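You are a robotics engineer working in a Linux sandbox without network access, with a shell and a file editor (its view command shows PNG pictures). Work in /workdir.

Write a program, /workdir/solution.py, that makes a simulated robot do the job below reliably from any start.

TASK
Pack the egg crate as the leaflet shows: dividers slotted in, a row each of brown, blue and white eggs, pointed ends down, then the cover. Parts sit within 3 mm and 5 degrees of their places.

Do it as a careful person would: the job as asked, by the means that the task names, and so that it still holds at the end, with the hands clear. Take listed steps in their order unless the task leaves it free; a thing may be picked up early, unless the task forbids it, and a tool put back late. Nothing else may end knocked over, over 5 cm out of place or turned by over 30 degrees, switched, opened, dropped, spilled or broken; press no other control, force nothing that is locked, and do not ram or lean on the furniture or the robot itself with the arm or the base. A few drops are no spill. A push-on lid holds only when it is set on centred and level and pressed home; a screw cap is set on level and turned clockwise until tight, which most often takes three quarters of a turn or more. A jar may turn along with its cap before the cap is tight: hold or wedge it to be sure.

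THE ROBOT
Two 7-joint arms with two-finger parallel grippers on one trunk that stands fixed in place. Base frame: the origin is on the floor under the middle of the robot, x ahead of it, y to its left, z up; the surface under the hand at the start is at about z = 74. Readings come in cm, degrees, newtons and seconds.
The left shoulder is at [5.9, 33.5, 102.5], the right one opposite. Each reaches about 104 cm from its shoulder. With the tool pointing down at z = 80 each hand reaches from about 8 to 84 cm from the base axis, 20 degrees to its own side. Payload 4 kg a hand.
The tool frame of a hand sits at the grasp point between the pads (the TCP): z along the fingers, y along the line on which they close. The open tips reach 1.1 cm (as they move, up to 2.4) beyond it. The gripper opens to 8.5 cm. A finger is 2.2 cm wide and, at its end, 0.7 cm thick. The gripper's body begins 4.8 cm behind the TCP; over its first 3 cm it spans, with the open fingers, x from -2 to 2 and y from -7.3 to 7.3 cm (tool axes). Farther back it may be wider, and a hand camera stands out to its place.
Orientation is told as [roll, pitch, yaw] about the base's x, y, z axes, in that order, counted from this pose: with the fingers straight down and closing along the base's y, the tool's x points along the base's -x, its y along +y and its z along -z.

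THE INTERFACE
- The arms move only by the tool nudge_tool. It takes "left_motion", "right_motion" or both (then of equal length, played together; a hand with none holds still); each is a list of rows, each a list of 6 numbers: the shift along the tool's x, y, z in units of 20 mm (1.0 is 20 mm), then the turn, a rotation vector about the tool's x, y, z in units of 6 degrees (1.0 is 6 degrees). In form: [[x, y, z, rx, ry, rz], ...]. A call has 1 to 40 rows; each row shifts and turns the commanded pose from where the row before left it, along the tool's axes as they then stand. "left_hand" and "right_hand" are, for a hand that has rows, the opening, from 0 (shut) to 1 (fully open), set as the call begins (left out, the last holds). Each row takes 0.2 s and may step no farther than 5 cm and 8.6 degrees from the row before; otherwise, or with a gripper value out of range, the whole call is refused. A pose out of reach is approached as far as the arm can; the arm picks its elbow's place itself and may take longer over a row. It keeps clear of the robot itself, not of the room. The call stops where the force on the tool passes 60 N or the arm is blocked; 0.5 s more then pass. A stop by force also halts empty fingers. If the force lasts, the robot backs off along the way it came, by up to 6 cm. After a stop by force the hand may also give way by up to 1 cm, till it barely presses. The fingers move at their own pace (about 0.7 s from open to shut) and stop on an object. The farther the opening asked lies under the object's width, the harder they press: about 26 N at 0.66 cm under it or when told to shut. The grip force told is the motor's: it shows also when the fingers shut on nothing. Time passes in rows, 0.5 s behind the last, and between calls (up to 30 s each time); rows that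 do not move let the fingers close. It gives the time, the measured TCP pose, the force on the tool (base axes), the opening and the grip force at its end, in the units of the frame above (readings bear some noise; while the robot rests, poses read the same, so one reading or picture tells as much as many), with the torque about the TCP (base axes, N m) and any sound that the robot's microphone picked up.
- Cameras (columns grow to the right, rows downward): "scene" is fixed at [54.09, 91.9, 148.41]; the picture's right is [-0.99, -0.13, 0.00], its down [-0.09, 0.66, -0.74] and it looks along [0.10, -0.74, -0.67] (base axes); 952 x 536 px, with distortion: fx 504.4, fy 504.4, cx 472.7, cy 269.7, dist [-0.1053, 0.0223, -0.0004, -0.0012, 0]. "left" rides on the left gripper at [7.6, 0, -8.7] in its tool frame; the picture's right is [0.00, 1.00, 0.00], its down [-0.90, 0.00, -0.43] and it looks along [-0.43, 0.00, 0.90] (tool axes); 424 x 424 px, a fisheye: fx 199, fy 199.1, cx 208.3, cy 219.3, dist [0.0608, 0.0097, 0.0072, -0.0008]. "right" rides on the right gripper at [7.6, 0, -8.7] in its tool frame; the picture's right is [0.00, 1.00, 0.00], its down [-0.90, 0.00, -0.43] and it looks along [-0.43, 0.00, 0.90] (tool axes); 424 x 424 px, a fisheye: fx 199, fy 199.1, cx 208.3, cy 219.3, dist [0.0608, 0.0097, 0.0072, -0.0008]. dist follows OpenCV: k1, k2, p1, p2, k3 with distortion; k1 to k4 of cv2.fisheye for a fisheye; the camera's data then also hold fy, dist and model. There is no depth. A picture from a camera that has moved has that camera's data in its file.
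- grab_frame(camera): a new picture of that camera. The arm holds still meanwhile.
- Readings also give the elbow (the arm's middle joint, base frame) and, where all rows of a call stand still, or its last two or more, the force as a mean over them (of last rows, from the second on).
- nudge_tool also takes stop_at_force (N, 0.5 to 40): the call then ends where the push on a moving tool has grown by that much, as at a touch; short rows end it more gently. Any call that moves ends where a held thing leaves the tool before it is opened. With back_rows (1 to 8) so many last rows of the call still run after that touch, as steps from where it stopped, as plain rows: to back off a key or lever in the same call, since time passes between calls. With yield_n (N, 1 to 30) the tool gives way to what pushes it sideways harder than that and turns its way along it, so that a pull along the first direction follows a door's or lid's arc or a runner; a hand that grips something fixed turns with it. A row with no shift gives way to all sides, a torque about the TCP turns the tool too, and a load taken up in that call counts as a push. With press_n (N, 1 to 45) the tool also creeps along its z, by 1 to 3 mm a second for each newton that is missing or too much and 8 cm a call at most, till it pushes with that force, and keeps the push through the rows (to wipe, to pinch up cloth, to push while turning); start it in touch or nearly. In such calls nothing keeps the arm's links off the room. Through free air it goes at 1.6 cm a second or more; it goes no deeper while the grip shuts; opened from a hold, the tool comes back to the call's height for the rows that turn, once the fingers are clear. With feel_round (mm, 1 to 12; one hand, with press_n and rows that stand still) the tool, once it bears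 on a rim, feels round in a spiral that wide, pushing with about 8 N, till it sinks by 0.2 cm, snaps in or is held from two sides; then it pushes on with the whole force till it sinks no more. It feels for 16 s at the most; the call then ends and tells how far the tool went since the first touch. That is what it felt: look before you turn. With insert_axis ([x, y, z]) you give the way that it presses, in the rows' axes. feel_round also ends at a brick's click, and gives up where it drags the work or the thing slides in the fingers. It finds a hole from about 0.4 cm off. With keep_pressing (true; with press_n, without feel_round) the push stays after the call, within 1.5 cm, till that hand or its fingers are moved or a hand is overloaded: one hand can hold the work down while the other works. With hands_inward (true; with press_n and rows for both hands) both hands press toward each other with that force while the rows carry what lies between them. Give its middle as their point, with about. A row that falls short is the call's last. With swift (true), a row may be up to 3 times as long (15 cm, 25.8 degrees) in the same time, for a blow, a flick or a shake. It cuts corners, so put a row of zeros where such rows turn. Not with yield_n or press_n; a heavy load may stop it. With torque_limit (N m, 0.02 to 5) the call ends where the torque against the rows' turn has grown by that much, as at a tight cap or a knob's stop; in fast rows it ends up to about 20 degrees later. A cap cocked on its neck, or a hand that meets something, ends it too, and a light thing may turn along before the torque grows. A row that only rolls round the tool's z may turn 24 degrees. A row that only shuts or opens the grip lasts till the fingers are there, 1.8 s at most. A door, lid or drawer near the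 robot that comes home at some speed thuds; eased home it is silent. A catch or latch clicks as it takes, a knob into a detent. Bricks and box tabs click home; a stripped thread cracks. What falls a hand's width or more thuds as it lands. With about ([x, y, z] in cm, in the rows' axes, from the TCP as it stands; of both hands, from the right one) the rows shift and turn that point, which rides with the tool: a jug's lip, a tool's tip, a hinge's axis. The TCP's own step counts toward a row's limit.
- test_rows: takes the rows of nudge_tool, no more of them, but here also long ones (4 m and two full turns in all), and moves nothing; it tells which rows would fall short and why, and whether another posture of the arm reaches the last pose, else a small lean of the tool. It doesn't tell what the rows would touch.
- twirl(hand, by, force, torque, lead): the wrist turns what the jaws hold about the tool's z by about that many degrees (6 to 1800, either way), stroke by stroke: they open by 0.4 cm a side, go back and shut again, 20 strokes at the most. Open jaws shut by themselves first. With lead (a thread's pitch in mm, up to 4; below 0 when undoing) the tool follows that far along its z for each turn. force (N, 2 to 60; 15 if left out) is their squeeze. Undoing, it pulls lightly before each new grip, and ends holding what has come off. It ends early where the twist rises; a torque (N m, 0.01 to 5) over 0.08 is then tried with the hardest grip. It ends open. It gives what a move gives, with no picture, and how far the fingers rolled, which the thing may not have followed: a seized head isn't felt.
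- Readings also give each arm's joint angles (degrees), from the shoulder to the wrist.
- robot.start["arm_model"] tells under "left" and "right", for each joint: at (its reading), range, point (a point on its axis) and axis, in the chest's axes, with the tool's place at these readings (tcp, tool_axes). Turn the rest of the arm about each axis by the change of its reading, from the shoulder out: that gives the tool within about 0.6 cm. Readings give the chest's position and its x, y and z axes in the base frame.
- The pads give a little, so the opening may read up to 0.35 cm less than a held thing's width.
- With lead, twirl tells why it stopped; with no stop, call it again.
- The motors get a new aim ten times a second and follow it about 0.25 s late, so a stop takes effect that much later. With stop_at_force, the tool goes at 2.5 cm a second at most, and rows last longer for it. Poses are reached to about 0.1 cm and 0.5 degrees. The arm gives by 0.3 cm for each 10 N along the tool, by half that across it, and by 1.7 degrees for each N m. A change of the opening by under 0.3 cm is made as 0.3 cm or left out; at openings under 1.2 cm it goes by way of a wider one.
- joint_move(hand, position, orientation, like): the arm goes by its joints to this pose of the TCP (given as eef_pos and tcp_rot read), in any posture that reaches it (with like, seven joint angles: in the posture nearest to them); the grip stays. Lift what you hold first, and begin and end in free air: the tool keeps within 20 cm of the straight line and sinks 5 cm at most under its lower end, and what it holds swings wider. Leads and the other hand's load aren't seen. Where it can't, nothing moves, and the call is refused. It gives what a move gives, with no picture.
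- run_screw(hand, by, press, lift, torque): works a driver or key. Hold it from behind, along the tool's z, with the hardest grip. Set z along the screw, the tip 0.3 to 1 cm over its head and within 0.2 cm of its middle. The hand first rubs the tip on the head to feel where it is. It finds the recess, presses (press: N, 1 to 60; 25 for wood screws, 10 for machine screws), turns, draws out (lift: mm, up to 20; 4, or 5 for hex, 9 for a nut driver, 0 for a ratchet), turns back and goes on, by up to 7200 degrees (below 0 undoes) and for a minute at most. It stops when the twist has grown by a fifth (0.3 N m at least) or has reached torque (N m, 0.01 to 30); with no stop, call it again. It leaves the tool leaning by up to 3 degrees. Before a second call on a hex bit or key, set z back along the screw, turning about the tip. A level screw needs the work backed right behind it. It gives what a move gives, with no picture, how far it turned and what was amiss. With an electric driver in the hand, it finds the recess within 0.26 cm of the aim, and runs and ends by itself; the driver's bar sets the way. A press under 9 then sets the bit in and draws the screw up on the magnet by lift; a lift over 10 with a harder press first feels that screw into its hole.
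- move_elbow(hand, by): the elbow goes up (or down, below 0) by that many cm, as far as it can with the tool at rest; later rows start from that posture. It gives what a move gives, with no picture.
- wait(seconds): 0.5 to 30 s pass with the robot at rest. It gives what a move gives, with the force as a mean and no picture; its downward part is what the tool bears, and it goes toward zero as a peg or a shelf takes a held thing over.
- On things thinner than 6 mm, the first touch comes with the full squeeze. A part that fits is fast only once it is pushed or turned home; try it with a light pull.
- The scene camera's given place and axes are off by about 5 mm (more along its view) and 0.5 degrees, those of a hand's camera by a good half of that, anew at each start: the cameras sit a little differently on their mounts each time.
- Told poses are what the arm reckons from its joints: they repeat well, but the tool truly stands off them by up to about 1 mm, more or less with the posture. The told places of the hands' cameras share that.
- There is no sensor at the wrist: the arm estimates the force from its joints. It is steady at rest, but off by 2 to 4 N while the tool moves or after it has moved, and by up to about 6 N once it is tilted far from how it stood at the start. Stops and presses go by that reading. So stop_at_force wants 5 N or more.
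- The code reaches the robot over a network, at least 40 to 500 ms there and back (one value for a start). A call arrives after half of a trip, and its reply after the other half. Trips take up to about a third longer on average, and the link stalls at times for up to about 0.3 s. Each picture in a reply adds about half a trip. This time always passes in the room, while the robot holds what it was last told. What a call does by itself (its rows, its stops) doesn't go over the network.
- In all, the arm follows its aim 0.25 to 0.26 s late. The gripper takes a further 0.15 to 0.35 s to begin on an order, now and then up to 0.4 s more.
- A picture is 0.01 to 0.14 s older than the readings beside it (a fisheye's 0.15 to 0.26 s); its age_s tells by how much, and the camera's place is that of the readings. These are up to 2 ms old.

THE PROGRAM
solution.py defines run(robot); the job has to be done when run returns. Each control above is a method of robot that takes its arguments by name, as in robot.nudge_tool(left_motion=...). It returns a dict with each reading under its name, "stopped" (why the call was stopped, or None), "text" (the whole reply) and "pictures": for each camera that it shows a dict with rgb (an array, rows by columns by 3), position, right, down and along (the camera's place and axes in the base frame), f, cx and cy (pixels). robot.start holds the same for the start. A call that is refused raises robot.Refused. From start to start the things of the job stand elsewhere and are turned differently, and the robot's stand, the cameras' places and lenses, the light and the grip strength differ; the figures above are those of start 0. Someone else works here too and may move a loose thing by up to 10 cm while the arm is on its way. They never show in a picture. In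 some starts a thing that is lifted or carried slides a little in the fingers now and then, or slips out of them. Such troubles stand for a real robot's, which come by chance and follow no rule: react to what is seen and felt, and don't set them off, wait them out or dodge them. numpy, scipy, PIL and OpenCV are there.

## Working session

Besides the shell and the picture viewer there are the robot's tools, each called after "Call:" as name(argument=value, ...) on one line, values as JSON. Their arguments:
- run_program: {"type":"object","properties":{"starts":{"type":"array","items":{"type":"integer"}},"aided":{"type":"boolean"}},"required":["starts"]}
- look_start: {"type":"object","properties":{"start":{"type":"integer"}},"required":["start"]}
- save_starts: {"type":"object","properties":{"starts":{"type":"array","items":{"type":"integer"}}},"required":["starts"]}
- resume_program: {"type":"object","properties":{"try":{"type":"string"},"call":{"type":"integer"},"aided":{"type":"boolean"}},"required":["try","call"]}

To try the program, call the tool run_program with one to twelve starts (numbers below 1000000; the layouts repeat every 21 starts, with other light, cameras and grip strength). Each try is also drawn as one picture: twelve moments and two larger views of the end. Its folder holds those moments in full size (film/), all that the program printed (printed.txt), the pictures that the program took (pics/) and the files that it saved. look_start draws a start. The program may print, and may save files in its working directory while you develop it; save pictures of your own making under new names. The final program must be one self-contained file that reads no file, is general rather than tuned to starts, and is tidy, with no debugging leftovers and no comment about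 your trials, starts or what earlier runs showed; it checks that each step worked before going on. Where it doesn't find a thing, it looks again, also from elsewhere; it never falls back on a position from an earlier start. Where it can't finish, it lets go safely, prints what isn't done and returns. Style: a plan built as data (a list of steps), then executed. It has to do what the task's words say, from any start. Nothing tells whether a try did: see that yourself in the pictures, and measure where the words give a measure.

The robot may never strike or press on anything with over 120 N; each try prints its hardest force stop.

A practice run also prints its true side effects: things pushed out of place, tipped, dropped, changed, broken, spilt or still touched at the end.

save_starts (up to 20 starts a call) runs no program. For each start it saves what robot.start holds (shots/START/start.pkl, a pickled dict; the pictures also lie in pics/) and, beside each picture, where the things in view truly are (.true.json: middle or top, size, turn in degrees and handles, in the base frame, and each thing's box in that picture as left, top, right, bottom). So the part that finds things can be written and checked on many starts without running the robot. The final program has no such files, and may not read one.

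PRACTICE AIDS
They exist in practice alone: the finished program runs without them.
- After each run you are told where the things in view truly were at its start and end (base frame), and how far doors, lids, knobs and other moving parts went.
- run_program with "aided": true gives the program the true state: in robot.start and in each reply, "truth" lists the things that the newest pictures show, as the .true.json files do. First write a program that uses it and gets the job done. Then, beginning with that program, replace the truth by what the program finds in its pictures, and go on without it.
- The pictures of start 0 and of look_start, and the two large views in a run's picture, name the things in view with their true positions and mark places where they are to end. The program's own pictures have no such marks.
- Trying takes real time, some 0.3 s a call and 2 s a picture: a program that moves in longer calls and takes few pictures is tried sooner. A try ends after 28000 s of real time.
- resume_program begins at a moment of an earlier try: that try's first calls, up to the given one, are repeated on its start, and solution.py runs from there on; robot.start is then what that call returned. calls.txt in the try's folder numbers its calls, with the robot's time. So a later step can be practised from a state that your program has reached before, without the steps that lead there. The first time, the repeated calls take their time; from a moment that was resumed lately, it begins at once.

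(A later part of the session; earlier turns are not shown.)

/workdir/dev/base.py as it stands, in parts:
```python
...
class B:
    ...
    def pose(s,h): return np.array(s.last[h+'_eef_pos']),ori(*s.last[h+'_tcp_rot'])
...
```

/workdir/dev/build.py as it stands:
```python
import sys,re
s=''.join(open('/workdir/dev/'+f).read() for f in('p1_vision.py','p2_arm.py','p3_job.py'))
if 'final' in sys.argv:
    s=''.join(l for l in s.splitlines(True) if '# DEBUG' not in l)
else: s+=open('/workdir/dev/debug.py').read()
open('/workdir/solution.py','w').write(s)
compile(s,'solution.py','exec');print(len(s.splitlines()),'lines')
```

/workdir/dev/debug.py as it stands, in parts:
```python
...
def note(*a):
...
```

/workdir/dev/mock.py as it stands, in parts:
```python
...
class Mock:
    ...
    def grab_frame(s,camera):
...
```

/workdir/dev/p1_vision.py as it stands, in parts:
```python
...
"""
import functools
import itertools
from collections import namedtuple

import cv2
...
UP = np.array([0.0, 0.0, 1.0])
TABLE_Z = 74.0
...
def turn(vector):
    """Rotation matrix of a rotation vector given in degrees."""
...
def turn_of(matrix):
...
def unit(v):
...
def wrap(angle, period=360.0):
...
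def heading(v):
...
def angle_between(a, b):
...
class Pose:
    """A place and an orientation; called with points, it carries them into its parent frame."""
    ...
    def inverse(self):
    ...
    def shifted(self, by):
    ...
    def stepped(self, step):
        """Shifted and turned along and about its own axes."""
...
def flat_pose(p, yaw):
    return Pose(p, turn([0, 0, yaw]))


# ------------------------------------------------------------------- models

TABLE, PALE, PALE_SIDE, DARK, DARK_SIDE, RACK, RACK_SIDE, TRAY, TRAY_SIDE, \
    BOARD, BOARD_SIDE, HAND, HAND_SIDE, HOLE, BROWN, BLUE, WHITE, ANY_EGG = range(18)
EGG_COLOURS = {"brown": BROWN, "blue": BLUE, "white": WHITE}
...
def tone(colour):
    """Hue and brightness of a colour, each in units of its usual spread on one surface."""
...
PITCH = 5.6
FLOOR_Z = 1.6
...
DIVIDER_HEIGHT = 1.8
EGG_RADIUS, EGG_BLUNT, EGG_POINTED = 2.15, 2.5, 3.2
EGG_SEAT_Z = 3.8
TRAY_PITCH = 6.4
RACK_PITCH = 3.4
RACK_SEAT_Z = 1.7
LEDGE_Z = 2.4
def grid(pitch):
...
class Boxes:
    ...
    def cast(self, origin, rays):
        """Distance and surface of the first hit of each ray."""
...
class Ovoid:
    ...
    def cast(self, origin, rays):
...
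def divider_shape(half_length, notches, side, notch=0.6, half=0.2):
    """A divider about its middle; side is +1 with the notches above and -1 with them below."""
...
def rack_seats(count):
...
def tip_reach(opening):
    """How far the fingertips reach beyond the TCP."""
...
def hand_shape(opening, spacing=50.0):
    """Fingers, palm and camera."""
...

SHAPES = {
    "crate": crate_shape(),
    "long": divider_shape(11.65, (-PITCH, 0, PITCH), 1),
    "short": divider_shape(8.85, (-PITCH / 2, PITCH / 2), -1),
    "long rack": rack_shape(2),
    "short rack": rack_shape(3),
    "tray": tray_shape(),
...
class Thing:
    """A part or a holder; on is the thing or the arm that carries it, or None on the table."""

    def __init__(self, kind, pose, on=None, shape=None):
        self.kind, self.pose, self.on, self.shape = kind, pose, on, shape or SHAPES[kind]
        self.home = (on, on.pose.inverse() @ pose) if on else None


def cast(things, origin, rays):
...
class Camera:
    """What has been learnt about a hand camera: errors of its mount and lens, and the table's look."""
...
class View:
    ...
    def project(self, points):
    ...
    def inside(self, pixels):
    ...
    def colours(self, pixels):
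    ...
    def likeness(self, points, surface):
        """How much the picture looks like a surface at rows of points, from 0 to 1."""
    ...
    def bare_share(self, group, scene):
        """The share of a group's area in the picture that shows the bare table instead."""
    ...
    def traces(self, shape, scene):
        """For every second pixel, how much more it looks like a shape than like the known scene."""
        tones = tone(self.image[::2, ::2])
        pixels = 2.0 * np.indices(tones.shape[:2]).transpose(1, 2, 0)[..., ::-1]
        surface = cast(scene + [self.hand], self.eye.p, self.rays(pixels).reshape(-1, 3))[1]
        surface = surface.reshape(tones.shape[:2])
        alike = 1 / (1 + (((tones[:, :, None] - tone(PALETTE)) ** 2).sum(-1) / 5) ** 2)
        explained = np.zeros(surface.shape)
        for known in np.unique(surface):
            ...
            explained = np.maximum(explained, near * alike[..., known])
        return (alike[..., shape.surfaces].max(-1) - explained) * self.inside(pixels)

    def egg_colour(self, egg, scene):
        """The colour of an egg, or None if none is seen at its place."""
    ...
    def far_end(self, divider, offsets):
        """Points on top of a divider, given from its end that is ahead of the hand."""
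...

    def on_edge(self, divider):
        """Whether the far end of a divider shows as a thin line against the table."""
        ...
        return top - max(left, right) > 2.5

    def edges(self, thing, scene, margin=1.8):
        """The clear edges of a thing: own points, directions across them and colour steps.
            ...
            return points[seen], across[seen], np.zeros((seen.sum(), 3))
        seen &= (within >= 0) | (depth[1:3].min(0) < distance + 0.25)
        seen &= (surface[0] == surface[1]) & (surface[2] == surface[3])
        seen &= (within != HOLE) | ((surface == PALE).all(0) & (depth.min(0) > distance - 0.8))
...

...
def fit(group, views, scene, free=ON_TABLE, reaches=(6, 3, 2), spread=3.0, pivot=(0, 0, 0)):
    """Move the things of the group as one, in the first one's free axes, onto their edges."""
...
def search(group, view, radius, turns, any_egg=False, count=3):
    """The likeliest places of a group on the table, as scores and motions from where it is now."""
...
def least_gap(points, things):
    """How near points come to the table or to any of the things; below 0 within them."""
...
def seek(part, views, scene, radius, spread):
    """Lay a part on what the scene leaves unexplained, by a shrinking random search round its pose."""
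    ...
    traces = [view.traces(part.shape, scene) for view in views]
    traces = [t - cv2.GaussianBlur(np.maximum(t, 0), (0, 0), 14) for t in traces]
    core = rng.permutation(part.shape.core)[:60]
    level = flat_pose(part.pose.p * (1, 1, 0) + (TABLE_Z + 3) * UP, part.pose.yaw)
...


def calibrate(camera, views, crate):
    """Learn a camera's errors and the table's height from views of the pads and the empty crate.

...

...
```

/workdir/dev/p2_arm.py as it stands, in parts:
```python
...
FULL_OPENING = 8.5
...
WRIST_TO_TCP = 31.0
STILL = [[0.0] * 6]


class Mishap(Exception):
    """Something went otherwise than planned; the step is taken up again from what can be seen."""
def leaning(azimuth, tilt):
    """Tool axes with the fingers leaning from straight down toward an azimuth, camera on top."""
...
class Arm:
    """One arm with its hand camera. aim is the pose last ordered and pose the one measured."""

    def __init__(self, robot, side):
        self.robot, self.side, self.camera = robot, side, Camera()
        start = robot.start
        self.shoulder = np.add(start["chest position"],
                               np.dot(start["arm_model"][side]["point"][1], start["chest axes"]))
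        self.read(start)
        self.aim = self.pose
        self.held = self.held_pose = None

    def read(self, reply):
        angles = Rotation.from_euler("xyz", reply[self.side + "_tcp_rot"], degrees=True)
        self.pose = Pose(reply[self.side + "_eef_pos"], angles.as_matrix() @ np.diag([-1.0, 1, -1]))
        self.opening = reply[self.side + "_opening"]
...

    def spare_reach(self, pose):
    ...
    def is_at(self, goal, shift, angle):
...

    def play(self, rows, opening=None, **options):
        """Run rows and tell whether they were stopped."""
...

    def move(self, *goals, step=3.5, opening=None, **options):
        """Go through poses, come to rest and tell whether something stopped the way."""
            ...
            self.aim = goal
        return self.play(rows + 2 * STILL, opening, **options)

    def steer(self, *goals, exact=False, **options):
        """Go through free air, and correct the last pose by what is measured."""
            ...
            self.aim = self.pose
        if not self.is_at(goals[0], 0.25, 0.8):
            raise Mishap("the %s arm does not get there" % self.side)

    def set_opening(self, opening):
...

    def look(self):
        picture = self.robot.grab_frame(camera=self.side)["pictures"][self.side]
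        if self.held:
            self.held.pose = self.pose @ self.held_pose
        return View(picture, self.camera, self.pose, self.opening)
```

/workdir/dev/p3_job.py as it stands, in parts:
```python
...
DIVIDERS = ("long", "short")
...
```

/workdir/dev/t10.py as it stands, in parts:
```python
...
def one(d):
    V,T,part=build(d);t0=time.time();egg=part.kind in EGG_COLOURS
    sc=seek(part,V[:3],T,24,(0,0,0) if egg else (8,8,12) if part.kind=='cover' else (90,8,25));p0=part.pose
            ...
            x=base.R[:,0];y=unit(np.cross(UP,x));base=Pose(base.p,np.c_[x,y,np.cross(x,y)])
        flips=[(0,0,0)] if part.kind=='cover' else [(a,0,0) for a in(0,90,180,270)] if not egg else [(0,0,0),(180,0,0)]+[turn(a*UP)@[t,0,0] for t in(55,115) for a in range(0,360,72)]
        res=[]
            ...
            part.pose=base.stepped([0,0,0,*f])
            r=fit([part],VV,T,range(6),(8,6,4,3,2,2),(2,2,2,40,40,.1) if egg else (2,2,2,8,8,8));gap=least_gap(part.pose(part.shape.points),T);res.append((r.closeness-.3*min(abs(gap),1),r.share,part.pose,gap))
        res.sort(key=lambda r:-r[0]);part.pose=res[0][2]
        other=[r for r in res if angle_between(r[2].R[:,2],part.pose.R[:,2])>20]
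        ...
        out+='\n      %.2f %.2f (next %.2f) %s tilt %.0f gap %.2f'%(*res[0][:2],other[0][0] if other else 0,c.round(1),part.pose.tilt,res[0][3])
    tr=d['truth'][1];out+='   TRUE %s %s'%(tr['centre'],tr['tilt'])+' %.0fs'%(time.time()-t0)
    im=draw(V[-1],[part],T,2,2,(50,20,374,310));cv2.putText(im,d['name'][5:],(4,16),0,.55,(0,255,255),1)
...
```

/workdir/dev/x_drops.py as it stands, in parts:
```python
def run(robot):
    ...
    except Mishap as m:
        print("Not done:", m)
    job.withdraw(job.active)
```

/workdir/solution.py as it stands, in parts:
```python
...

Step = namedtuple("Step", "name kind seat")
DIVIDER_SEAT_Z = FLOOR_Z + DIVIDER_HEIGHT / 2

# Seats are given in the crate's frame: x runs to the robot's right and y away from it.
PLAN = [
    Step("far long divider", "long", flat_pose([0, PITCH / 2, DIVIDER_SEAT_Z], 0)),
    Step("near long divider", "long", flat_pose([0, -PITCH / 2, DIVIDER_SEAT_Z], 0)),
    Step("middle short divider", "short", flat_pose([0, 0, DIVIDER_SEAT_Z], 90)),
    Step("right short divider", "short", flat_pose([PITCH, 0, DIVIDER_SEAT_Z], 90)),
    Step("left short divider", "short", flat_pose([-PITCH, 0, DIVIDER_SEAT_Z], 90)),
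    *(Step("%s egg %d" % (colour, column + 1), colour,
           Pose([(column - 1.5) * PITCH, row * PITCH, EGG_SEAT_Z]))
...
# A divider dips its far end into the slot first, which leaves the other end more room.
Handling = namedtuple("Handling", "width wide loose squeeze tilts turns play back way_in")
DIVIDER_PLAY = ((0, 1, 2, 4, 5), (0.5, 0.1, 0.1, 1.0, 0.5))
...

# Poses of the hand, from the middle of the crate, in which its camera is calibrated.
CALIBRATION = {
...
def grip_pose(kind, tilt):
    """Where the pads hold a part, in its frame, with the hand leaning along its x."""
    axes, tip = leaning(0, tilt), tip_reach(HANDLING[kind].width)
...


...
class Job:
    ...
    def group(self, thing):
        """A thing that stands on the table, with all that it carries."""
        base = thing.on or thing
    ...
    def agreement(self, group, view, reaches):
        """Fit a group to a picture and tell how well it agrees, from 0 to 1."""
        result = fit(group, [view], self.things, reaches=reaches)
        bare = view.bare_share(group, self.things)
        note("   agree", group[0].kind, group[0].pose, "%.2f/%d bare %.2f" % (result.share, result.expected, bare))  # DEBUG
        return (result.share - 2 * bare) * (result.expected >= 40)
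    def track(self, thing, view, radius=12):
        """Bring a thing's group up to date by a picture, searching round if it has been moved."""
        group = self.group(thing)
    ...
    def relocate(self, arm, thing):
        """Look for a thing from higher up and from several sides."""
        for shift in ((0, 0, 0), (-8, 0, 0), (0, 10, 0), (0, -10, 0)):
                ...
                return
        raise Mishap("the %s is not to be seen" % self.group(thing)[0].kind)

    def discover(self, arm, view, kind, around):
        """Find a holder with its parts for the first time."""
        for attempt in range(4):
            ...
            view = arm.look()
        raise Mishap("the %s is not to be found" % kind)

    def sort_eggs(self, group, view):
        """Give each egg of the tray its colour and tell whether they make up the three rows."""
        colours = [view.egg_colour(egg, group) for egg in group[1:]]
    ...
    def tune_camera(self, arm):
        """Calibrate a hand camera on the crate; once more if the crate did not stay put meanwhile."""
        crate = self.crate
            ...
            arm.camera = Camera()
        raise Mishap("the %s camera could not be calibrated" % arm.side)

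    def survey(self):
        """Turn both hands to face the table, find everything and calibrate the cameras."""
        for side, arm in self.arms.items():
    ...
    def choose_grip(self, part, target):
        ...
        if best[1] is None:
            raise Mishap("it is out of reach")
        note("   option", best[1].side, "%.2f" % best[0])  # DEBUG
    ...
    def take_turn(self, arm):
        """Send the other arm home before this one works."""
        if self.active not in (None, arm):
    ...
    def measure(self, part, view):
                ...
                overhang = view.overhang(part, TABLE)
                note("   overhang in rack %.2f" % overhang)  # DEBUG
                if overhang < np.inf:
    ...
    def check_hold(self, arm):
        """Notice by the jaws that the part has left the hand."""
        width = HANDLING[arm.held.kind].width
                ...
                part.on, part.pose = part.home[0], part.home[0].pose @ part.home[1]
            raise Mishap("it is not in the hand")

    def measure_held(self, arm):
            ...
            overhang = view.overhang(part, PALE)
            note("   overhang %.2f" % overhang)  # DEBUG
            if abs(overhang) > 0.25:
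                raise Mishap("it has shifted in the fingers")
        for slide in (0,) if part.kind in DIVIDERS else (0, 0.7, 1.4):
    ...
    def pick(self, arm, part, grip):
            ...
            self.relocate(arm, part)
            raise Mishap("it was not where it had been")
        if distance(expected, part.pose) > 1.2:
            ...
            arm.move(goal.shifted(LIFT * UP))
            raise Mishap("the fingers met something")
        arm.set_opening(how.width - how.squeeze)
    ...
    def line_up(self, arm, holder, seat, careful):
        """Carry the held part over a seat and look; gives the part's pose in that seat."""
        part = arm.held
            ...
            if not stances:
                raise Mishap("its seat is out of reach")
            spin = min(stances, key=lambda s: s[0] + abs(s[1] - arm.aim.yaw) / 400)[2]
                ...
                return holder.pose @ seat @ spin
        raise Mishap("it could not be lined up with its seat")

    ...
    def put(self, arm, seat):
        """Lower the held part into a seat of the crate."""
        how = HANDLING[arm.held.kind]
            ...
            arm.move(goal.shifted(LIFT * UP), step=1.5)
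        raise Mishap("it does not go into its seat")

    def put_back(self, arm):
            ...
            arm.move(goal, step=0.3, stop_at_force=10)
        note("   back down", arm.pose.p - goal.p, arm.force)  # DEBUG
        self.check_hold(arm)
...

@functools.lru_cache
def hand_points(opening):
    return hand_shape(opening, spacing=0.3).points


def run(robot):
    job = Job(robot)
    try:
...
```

View /tmp/m.png

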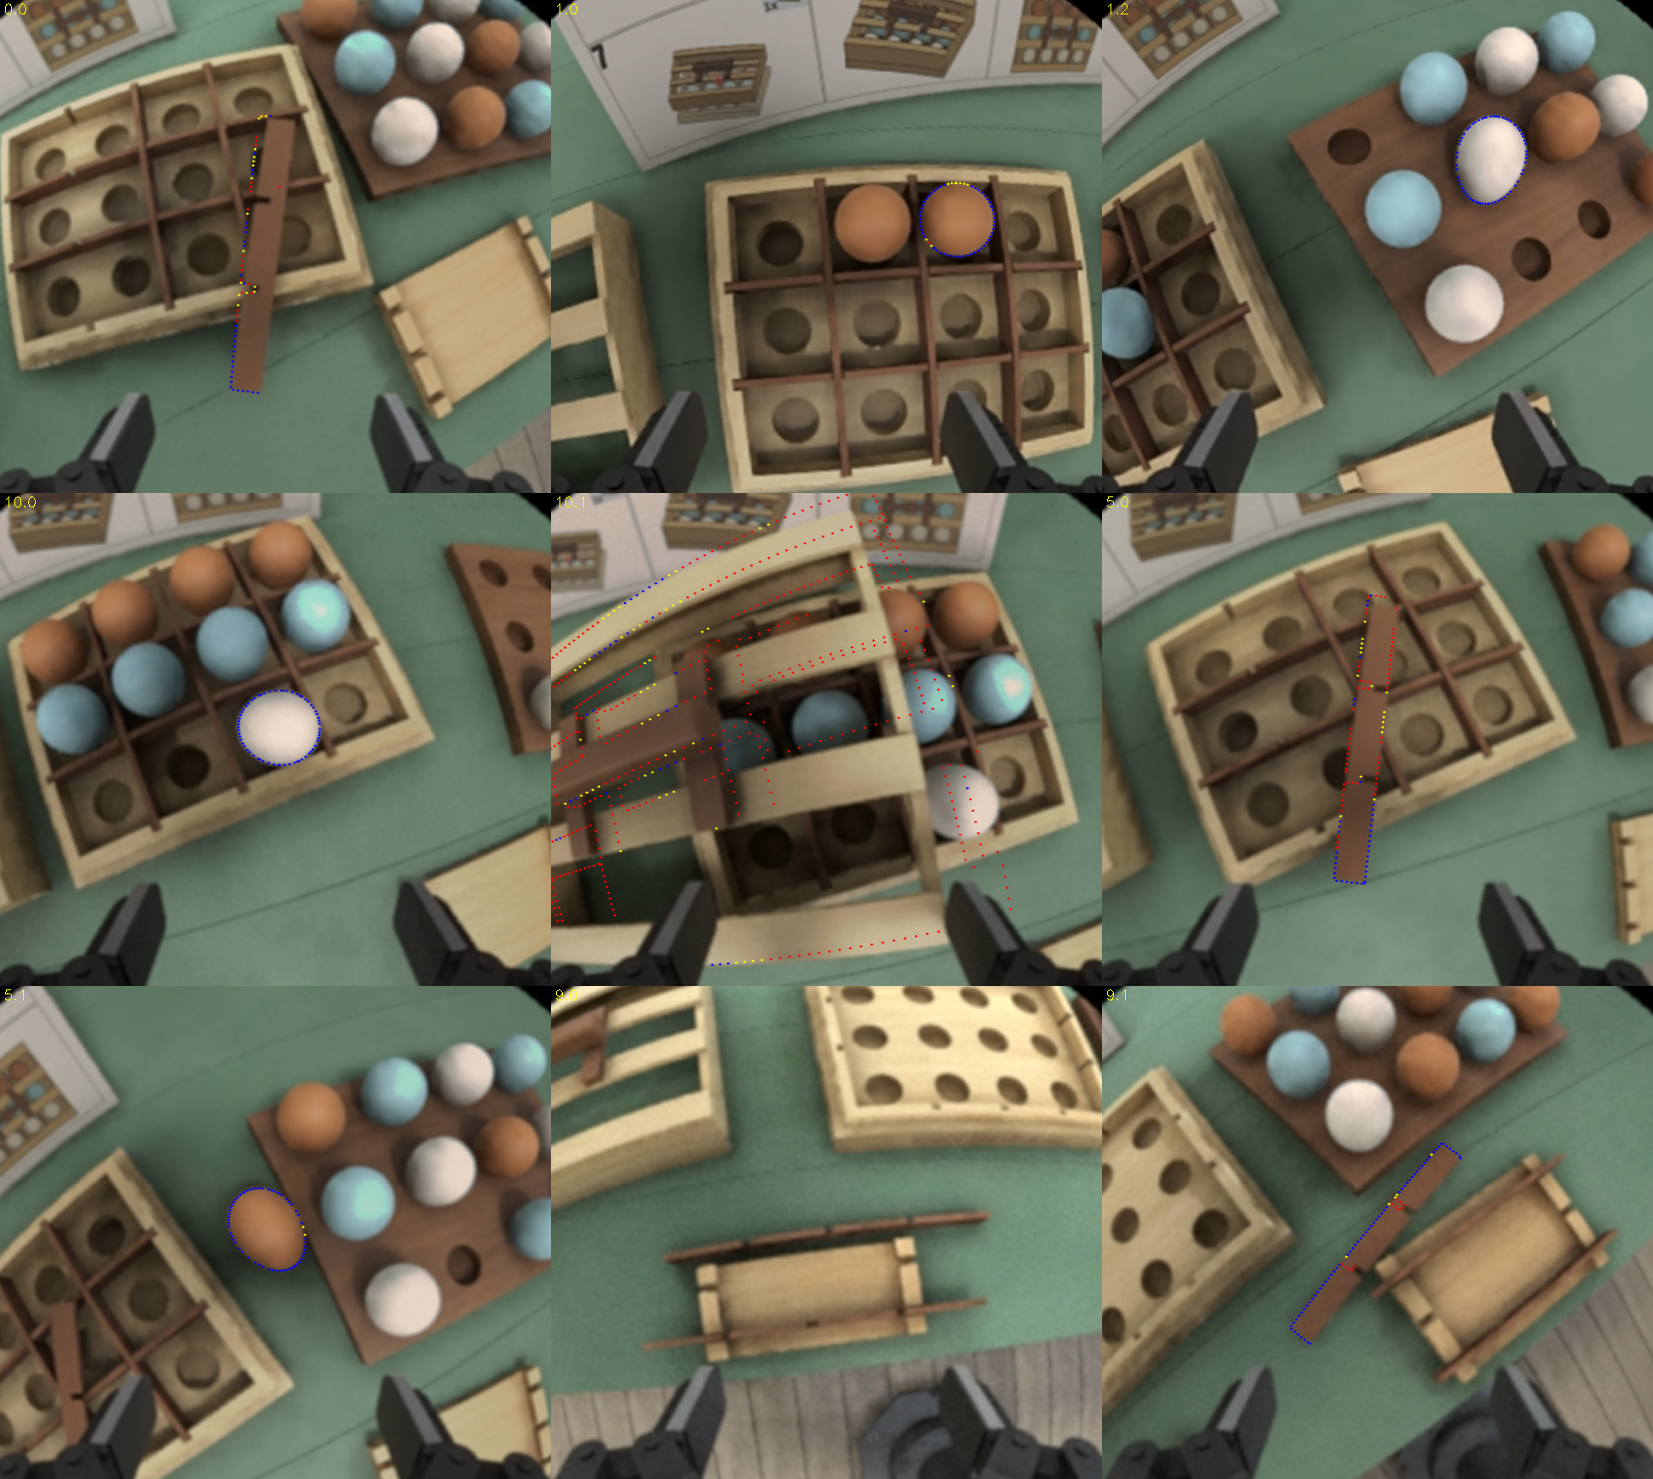

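```bash
cd /workdir; python3 - <<'EOF'
s=open('dev/p1_vision.py').read()
s=s.replace('''        return (alike[..., shape.surfaces].max(-1) - explained) * self.inside(pixels)
''','''        trace = np.maximum(alike[..., shape.surfaces].max(-1) - explained, 0) * self.inside(pixels)
        return trace - cv2.GaussianBlur(trace, (0, 0), 12)
''')
s=s.replace('''    traces = [t - cv2.GaussianBlur(np.maximum(t, 0), (0, 0), 14) for t in traces]
''','')
s=s.replace('''        seen &= (within >= 0) | (depth[1:3].min(0) < distance + 0.25)
''','''        if thing.stray and len(thing.shape.surfaces) == 2:
            own = (cast([thing], self.eye.p, rays)[0] < np.inf).reshape(4, -1)
            seen &= own[1] != own[2]
            return points[seen], across[seen], np.zeros((seen.sum(), 3))
        seen &= (within >= 0) | (depth[1:3].min(0) < distance + 0.25)
''')
s=s.replace('''        self.home = (on, on.pose.inverse() @ pose) if on else None
''','''        self.home = (on, on.pose.inverse() @ pose) if on else None
        self.stray = False
''')
s=s.replace('''    def on_edge(self, divider):''','''    def notch_lead(self, divider):
        """How much more plainly a divider shows notches where they should be than on its other edge."""
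        notches, side = NOTCHES[divider.kind]
        places = [[[[x + slip + beside, 0, z] for beside in (-0.6, 0, 0.6)] for slip in (-0.2, 0, 0.2)]
                  for z in (0.55 * side, -0.55 * side) for x in notches]
        pixels = self.project(divider.pose(places))
        tones = tone(self.colours(pixels.reshape(-1, 3, 2))).reshape(pixels.shape[:3] + (3,))
        odd = np.linalg.norm(tones[:, :, ::2] - tones[:, :, 1:2], axis=3).min(2).max(1)
        rays = unit(divider.pose(places)[:, 1, 1] - self.eye.p)
        seen = self.inside(pixels).all((1, 2)) & (cast([self.hand], self.eye.p, rays)[0] == np.inf)
        here, there = odd.reshape(2, -1)[:, seen.reshape(2, -1).all(0)]
        return (here - there).sum()

    def on_edge(self, divider):''')
s=s.replace('''    "long": divider_shape(11.65, (-PITCH, 0, PITCH), 1),
    "short": divider_shape(8.85, (-PITCH / 2, PITCH / 2), -1),''','''    "long": divider_shape(11.65, *NOTCHES["long"]),
    "short": divider_shape(8.85, *NOTCHES["short"]),''')
s=s.replace('''SHAPES = {''','''NOTCHES = {"long": ((-PITCH, 0, PITCH), 1), "short": ((-PITCH / 2, PITCH / 2), -1)}
SHAPES = {''')
open('dev/p1_vision.py','w').write(s)
s=open('dev/t10.py').read()
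s=s.replace("t0=time.time();","t0=time.time();part.stray=True;")
s=s.replace("    tr=d['truth']","    if part.kind in DIVIDERS: out+=str(np.array([v.notch_lead(part) for v in V]).round(1))\n    tr=d['truth']")
open('dev/t10.py','w').write(s)
EOF
python3 dev/build.py;  OMP_NUM_THREADS=1 OPENBLAS_NUM_THREADS=1 python3 dev/t10.py 0.0 5.0 9.0 9.1
```

```text
1366 lines
0.0        short  0.63 <64.22 2.03 77.15 y-36.4 t1.0>
      0.65 0.92 (next 0.61) [63.8  2.8 77.8] tilt 79 gap 0.01
      0.65 0.92 (next 0.60) [63.8  2.8 77.7] tilt 96 gap 0.03[5.  4.2 3.3 7.  5.4 7.4]   TRUE [63.8, 2.8, 77.6] 90 4s
5.0        short  0.57 <65.05 16.07 76.98 y-23.5 t1.7>
      0.53 0.87 (next 0.52) [65.9 15.6 77.8] tilt 92 gap 0.14
      0.56 0.84 (next 0.54) [65.9 15.6 77.7] tilt 92 gap 0.05[3.9 3.6 4.6 5.5 4.8 4.7]   TRUE [65.9, 15.6, 77.6] 90 5s
9.0        long   0.54 <51.38 28.05 74.68 y-88.1 t2.5>
      0.25 0.81 (next 0.13) [50.9 28.  73.9] tilt 160 gap -1.26
      0.03 0.51 (next -0.01) [50.6 27.6 74.9] tilt 138 gap -1.11[-0.3 -0.2 -0.6 -0.5  1.3  1.3]   TRUE [51.5, 28.2, 74.9] 0 4s
9.1        short  0.72 <55.21 -3.96 74.43 y-75.1 t13.9>
      0.67 0.95 (next 0.62) [55.1 -3.4 74.2] tilt 90 gap -0.02
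      0.64 0.94 (next 0.59) [55.2 -3.4 74.2] tilt 88 gap -0.07[3.3 3.5 3.3 5.3 5.3 5.7]   TRUE [55.2, -3.4, 74.2] 90 3s
```

View /tmp/m.png

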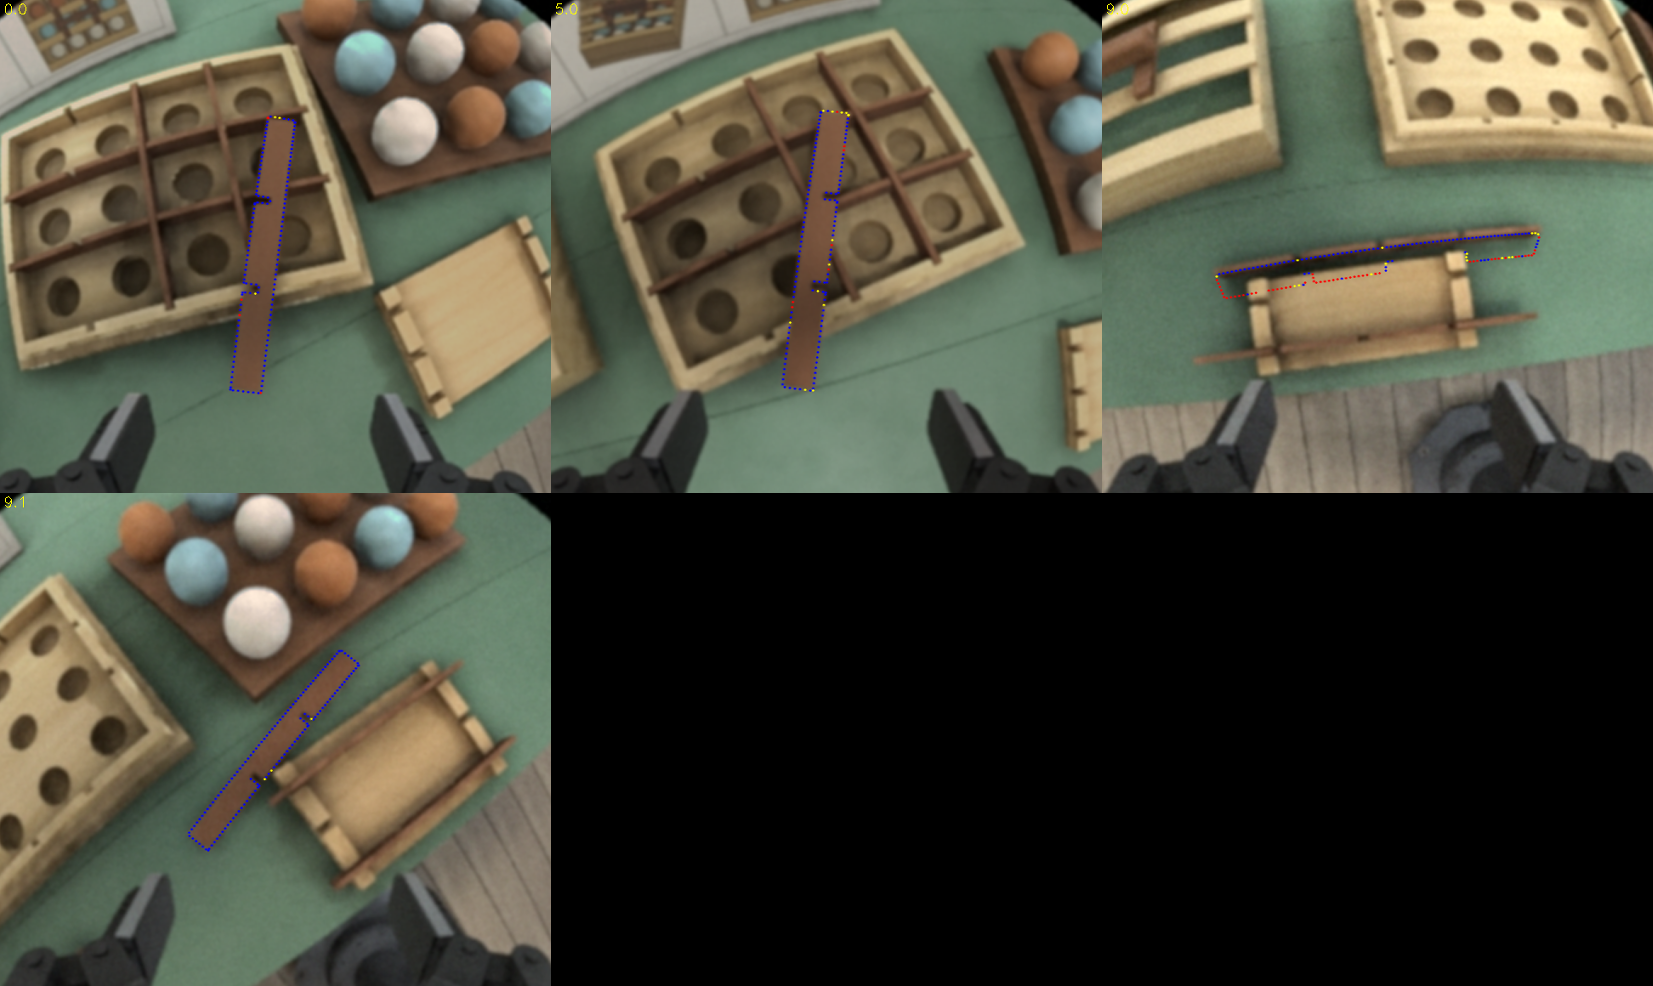

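```bash
cd /workdir; python3 - <<'EOF'
s=open('dev/p1_vision.py').read()
s=s.replace("if thing.stray and len(thing.shape.surfaces) == 2:","if thing.kind in NOTCHES and thing.pose.tilt > 30:")
s=s.replace("        self.stray = False\n","")
open('dev/p1_vision.py','w').write(s)
s=open('dev/t10.py').read()
s=s.replace("for a in(0,90,180,270)","for a in(0,90,-90,50,-50)")
s=s.replace("(8,6,4,3,2,2),(2,2,2,40,40,.1) if egg else (2,2,2,8,8,8)","(6,4,3,2,2),(2,2,2,40,40,.1) if egg else (1,1,1,1,4,4) if part.kind!='cover' else (2,2,2,8,8,8)")
s=s.replace("        res.sort(","        if part.kind in DIVIDERS: out+='\\n'+' | '.join('%.2f t%.0f g%.2f'%(r[0],r[2].tilt,r[3]) for r in res)\n        res.sort(")
open('dev/t10.py','w').write(s)
EOF
python3 dev/build.py;  OMP_NUM_THREADS=1 OPENBLAS_NUM_THREADS=1 python3 dev/t10.py 0.0 5.0 9.0 9.1
```

```text
1365 lines
0.0        short  0.63 <64.22 2.03 77.15 y-36.4 t1.0>
0.09 t3 g-0.24 | 0.59 t90 g0.16 | 0.47 t90 g0.21 | 0.50 t51 g-0.03 | 0.36 t50 g0.10
      0.59 0.91 (next 0.50) [63.8  2.8 77.7] tilt 90 gap 0.16
0.05 t11 g-0.15 | 0.59 t91 g0.13 | 0.54 t89 g0.13 | 0.40 t54 g-0.16 | 0.39 t54 g-0.01
      0.59 0.91 (next 0.54) [63.8  2.8 77.7] tilt 91 gap 0.13[5.  4.4 3.3 7.1 5.2 7.9]   TRUE [63.8, 2.8, 77.6] 90 4s
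5.0        short  0.57 <65.05 16.07 76.98 y-23.5 t1.7>
-0.03 t5 g-0.67 | 0.52 t90 g0.10 | 0.52 t90 g0.16 | 0.30 t51 g-0.23 | 0.33 t51 g-0.22
      0.52 0.88 (next 0.52) [65.9 15.6 77.8] tilt 90 gap 0.16
0.06 t5 g-0.22 | 0.54 t90 g0.06 | 0.56 t90 g0.08 | 0.29 t53 g-0.24 | 0.32 t55 g-0.15
      0.56 0.86 (next 0.54) [65.9 15.6 77.7] tilt 90 gap 0.08[3.9 3.7 4.6 5.5 4.8 4.7]   TRUE [65.9, 15.6, 77.6] 90 4s
9.0        long   0.54 <51.38 28.05 74.68 y-88.1 t2.5>
0.60 t1 g0.46 | -0.04 t90 g-1.25 | 0.07 t90 g-0.43 | 0.16 t50 g-1.03 | 0.34 t47 g-0.26
      0.60 0.94 (next 0.34) [51.5 28.3 75.5] tilt 1 gap 0.46
0.53 t1 g-0.01 | 0.12 t90 g-0.53 | 0.14 t90 g-0.47 | 0.33 t48 g0.07 | 0.38 t45 g-0.16
      0.53 0.94 (next 0.38) [51.5 28.2 75. ] tilt 1 gap -0.01[1.  2.3 1.3 3.9 4.  3.7]   TRUE [51.5, 28.2, 74.9] 0 4s
9.1        short  0.72 <55.21 -3.96 74.43 y-75.1 t13.9>
0.11 t11 g-0.13 | 0.61 t90 g-0.11 | 0.67 t90 g-0.02 | 0.34 t53 g-0.32 | 0.47 t52 g-0.18
      0.67 0.95 (next 0.61) [55.1 -3.4 74.2] tilt 90 gap -0.02
-0.02 t2 g-1.11 | 0.63 t90 g-0.03 | 0.65 t90 g-0.04 | 0.25 t56 g-0.56 | 0.47 t53 g-0.24
      0.65 0.94 (next 0.63) [55.2 -3.4 74.2] tilt 90 gap -0.04[3.3 3.5 3.2 5.3 5.3 5.7]   TRUE [55.2, -3.4, 74.2] 90 3s
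```

```bash
cd /workdir; cp dev/p3_job.py dev/p3_old.py; cat > dev/p3_job.py <<'EOF'


# --------------------------------------------------------------------- plan

Step = namedtuple("Step", "name kind seat")
DIVIDER_SEAT_Z = FLOOR_Z + DIVIDER_HEIGHT / 2

# Seats are given in the crate's frame: x runs to the robot's right and y away from it.
PLAN = [
    Step("far long divider", "long", flat_pose([0, PITCH / 2, DIVIDER_SEAT_Z], 0)),
    Step("near long divider", "long", flat_pose([0, -PITCH / 2, DIVIDER_SEAT_Z], 0)),
    Step("middle short divider", "short", flat_pose([0, 0, DIVIDER_SEAT_Z], 90)),
    Step("right short divider", "short", flat_pose([PITCH, 0, DIVIDER_SEAT_Z], 90)),
    Step("left short divider", "short", flat_pose([-PITCH, 0, DIVIDER_SEAT_Z], 90)),
    *(Step("%s egg %d" % (colour, column + 1), colour,
           Pose([(column - 1.5) * PITCH, row * PITCH, EGG_SEAT_Z]))
      for colour, row, columns in (("brown", 1, (1, 0, 2, 3)),
                                   ("blue", 0, (2, 3, 1, 0)),
                                   ("white", -1, (1, 0, 2, 3))) for column in columns),
    Step("cover", "cover", Pose([0, 0, LEDGE_Z])),
]

# How each kind of part is handled.
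#   width: between the pads            wide, loose: extra opening to take it and to let it go
#   squeeze: jaws' aim under its width tilts: leans of the hand, the best first
#   turns: those that leave it alike   play: axes in which it may sit askew in the hand, and how far
#   back: how far before its seat its far end is looked at
#   way_in: its poses on the way into the seat, as (ahead, up, pitch); a divider dips its far end
#           into the slot first, which leaves the other end more room
Handling = namedtuple("Handling", "width wide loose squeeze tilts turns play back way_in")
DIVIDER_PLAY = ((0, 1, 2, 4, 5), (0.5, 0.1, 0.1, 1.0, 0.5))
HANDLING = {
    "long": Handling(0.4, 1.6, 1.1, 2.0, (15, 25, 5, 35), (0, 180), DIVIDER_PLAY, 8.5,
                     ((-0.15, 2.7, 2.5), (-0.15, 1.65, 2.5), (0.08, 1.65, 2.5), (0.08, 1.1, 0))),
    "short": Handling(0.4, 1.6, 1.1, 2.0, (16, 24, 32, 40), (0, 180), DIVIDER_PLAY, 6.5,
                      ((-0.15, 2.7, 3), (-0.15, 1.65, 3), (0.04, 1.65, 3), (0.0, 1.1, 0))),
    "cover": Handling(1.7, 1.9, 1.5, 2.0, (10, 20, 0, 30, -10), (0,),
                      (range(6), (0.5, 0.1, 0.5, 1, 4, 1)), 0, ((0, 3.0, 0),)),
    **dict.fromkeys(EGG_COLOURS, Handling(4.3, 1.2, 0.55, 0.48, (35, 40, 28, 45), range(0, 360, 15),
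                                          ((0, 1, 2), 0.5), 0, ((0, 1.6, 0),))),
}
LIFT = 7.0
NARROW = 0.55
DETOUR = 12.0
ROUNDS_PER_STEP = 20

HOME = {"left": Pose([48, 42, 98], leaning(0, 25)), "right": Pose([48, -32, 98], leaning(0, 25))}
OVERVIEW = {"left": Pose([49, 30, 98], leaning(0, 25)), "right": Pose([49, -14, 98], leaning(0, 25))}

# Where each hand starts to search for what.
SEARCHES = {"left": (("crate", (68, 16)), ("cover", (68, 44)), ("long rack", (54, 32))),
            "right": (("tray", (68, -16)), ("short rack", (54, -6)))}

# Poses of the hand, from the middle of the crate, in which its camera is calibrated.
CALIBRATION = {
    "left": (((-4, 0, 11), 75, 12), ((-3, 0, 11), 40, 28), ((-3, 0, 18), 0, 25), ((-3, 0, 9), 0, 38),
             ((-1, 0, 12), -50, 25), ((-3, 2, 12), -95, 15)),
    "right": (((-6, -5, 11), 0, 32), ((-5, -3, 18), 35, 35), ((-8, -8, 11), 35, 15),
              ((-3, -2, 10), 35, 42), ((-5, -4, 11), 75, 32)),
}

# Where shut fingers reach in behind the near wall to draw a thing nearer, and the slack they have.
HOOKS = {"crate": ((2.8, -6.2, 2.3), 0.6), "cover": ((0, -5.5, 3.6), 0.7)}
WITHIN_REACH_X = 72.0


# -------------------------------------------------------------------- grips

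Grip = namedtuple("Grip", "cost pose width")


def grip_pose(kind, tilt, width=None, lowest=None):
    """Where the pads hold a part, in its frame, with the hand leaning along its x."""
    axes, tip = leaning(0, tilt), tip_reach(width or HANDLING[kind].width)
    if kind in EGG_COLOURS:
        return Pose(-axes @ [-0.45, 0, tip - 0.65], axes)
    if lowest is None:
        lowest = 5.5 if kind == "cover" else 0.1 - DIVIDER_HEIGHT / 2
    return Pose((lowest + 1.1 * abs(np.sin(np.radians(tilt)))) * UP - tip * axes[:, 2], axes)


def usual_grips(kind):
    how = HANDLING[kind]
    return [Grip(0.7 * rank, grip_pose(kind, tilt), how.width) for rank, tilt in enumerate(how.tilts)]


def odd_grips(kind):
    """Grips for a part that lies astray: an egg from any side, a divider also by its edges."""
    width, rolls = HANDLING[kind].width, [turn([angle, 0, 0]) for angle in (90, -90)]
    if kind == "cover":
        return []
    if kind in EGG_COLOURS:
        length, middle = EGG_BLUNT + EGG_POINTED, (EGG_BLUNT - EGG_POINTED) / 2 * UP
        return [Grip(3 + abs(wrap(tilt - 35)) / 10, grip_pose(kind, tilt), width)
                for tilt in range(-170, 181, 10)] + [
            Grip(20, Pose(middle, roll) @ grip_pose(kind, 0, length), length) for roll in rolls]
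    notches, end = np.array(NOTCHES[kind][0]), SHAPES[kind].high.max()
    grips = [Grip(3 + abs(x) / 3 + tilt / 20 + 2 * (lowest is not None),
                  Pose([x, 0, 0]) @ grip_pose(kind, tilt, lowest=lowest), width)
             for x in (0, -3.5, 3.5) for tilt in (0, 15, 30) for lowest in (None, 0)]
    for x, tilt, roll in itertools.product((-8.5, -6.5, -5, -3, 3, 5, 6.5, 8.5), (0, 12, 24, 36), rolls):
        if abs(x) < end - 2 and abs(notches - x + 0.5 * (tilt > 0)).min() > 1.3:
            grips.append(Grip(3 + tilt / 12 + abs(x) / 6,
                              Pose([x, 0, 0], roll) @ grip_pose(kind, tilt, DIVIDER_HEIGHT, 0),
                              DIVIDER_HEIGHT))
    return grips


def by_edges(kind, width):
    return kind in DIVIDERS and width == DIVIDER_HEIGHT


def holder_with_parts(kind, pose):
    holder = Thing(kind, pose)
    if kind == "tray":
        seats = [("white", [x, y, EGG_SEAT_Z]) for x, y in grid(TRAY_PITCH)]
    else:
        count = sum(kind == step.kind + " rack" for step in PLAN)
        seats = [(kind.split()[0], [0, y, RACK_SEAT_Z]) for y in rack_seats(count)]
    return [holder] + [Thing(part, pose @ Pose(seat), holder) for part, seat in seats]


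# -------------------------------------------------------------------- sight

class Table:
    """What is known about the things on the table, and the ways of finding it out."""

    def __init__(self, robot):
        self.arms = {side: Arm(robot, side) for side in ("left", "right")}
        self.active = None
        self.things = []
        self.holders = {}

    @property
    def crate(self):
        return self.holders["crate"]

    def others(self, thing):
        return [t for t in self.things if t is not thing]

    def group(self, thing):
        """A thing that stands on the table, with all that it carries."""
        base = thing.on or thing
        return [base] + [t for t in self.things if t.on is base]

    def take_turn(self, arm):
        """Send the other arm home before this one works."""
        if self.active not in (None, arm):
            self.active.withdraw()
        self.active = arm
        return arm

    def nearer_arm(self, point):
        return self.take_turn(min(self.arms.values(), key=lambda a: np.linalg.norm(point - a.shoulder)))

    def agreement(self, group, view):
        """Fit a group to a picture and tell how well it agrees, from 0 to 1."""
        result = fit(group, [view], self.things)
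        bare = view.bare_share(group, self.things)
        note("   agree", group[0].kind, group[0].pose, "%.2f/%d bare %.2f" % (result.share, result.expected, bare))  # DEBUG
        return (result.share - 2 * bare) * (result.expected >= 40)

    def track(self, thing, view, radius=12):
        """Bring a thing's group up to date by a picture, searching round if it has been moved."""
        group = self.group(thing)
        level = Pose((view.camera.table_z - group[0].pose.p[2]) * UP)
        before = [level @ t.pose for t in group]

        def trial(motion):
            for t, pose in zip(group, before):
                t.pose = motion @ pose
            return self.agreement(group, view), [t.pose for t in group]

        trials = [trial(Pose())]
        if trials[0][0] < 0.55 and radius:
            for t, pose in zip(group, before):
                t.pose = pose
            places = search(group, view, radius, np.arange(-48, 49, 4), count=4)
            trials += [trial(motion) for _, motion in places]
        score, poses = max(trials, key=lambda t: t[0])
        for t, pose in zip(group, poses if score >= 0.4 else before):
            t.pose = pose
        return score >= 0.4

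    def relocate(self, arm, thing):
        """Look for a thing from higher up and from several sides."""
        for shift in ((0, 0, 0), (-8, 0, 0), (0, 10, 0), (0, -10, 0)):
            arm.steer(arm.vantage(self.group(thing)[0].pose.p + shift))
            if self.track(thing, arm.look(), radius=18):
                return
        raise Mishap("the %s is not to be seen" % self.group(thing)[0].kind)

    def sort_eggs(self, group, view):
        """Give each egg of the tray its colour and tell whether they make up the three rows."""
        colours = [view.egg_colour(egg, group) for egg in group[1:]]
        for egg, colour in zip(group[1:], colours):
            egg.kind, egg.shape = colour or "white", SHAPES[colour or "white"]
        return all(colours.count(colour) == 4 for colour in EGG_COLOURS)

    def discover(self, arm, view, kind, around):
        """Find a holder with its parts for the first time."""
        for attempt in range(5):
            group = holder_with_parts(kind, flat_pose([*around, TABLE_Z], -90))
            before, trials = [t.pose for t in group], []
            for _, motion in search(group, view, 22, np.arange(-60, 61, 4), any_egg=True, count=5):
                for t, pose in zip(group, before):
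                    t.pose = motion @ pose
                if kind == "tray":
                    self.sort_eggs(group, view)
                trials.append((self.agreement(group, view), [t.pose for t in group]))
            score, poses = max(trials, key=lambda t: t[0])
            for t, pose in zip(group, poses):
                t.pose = pose
            if score >= 0.35 and (kind != "tray" or self.sort_eggs(group, view)):
                self.things += group
                self.holders[kind] = group[0]
                return
            shift = turn(120 * attempt * UP) @ [-8, 0, 0]
            arm.steer(arm.vantage(np.array([*around, TABLE_Z]) + shift))
            view = arm.look()
        raise Mishap("the %s is not to be found" % kind)

    def tune_camera(self, arm):
        """Calibrate a hand camera on the crate; once more if the crate did not stay put meanwhile."""
        crate = self.crate
        for _ in range(4):
            views = []
            for offset, azimuth, tilt in CALIBRATION[arm.side]:
                pose = Pose(crate.pose.p + offset, leaning(azimuth, tilt))
                while arm.spare_reach(pose) < 1.5:
                    pose = pose.shifted(unit(arm.shoulder - pose.p) * (1, 1, 0))
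                arm.steer(pose)
                views.append(arm.look())
                if not self.track(crate, views[-1]):
                    self.relocate(arm, crate)
            calibrate(arm.camera, views, crate)
            twins = [Thing("crate", crate.pose) for _ in views]
            fits = [fit([twin], [view], []) for twin, view in zip(twins, views)]
            note("calibrated", arm.side, arm.camera.error, crate.pose, np.array([f.share for f in fits]), np.array([distance(t.pose, crate.pose) for t in twins]))  # DEBUG
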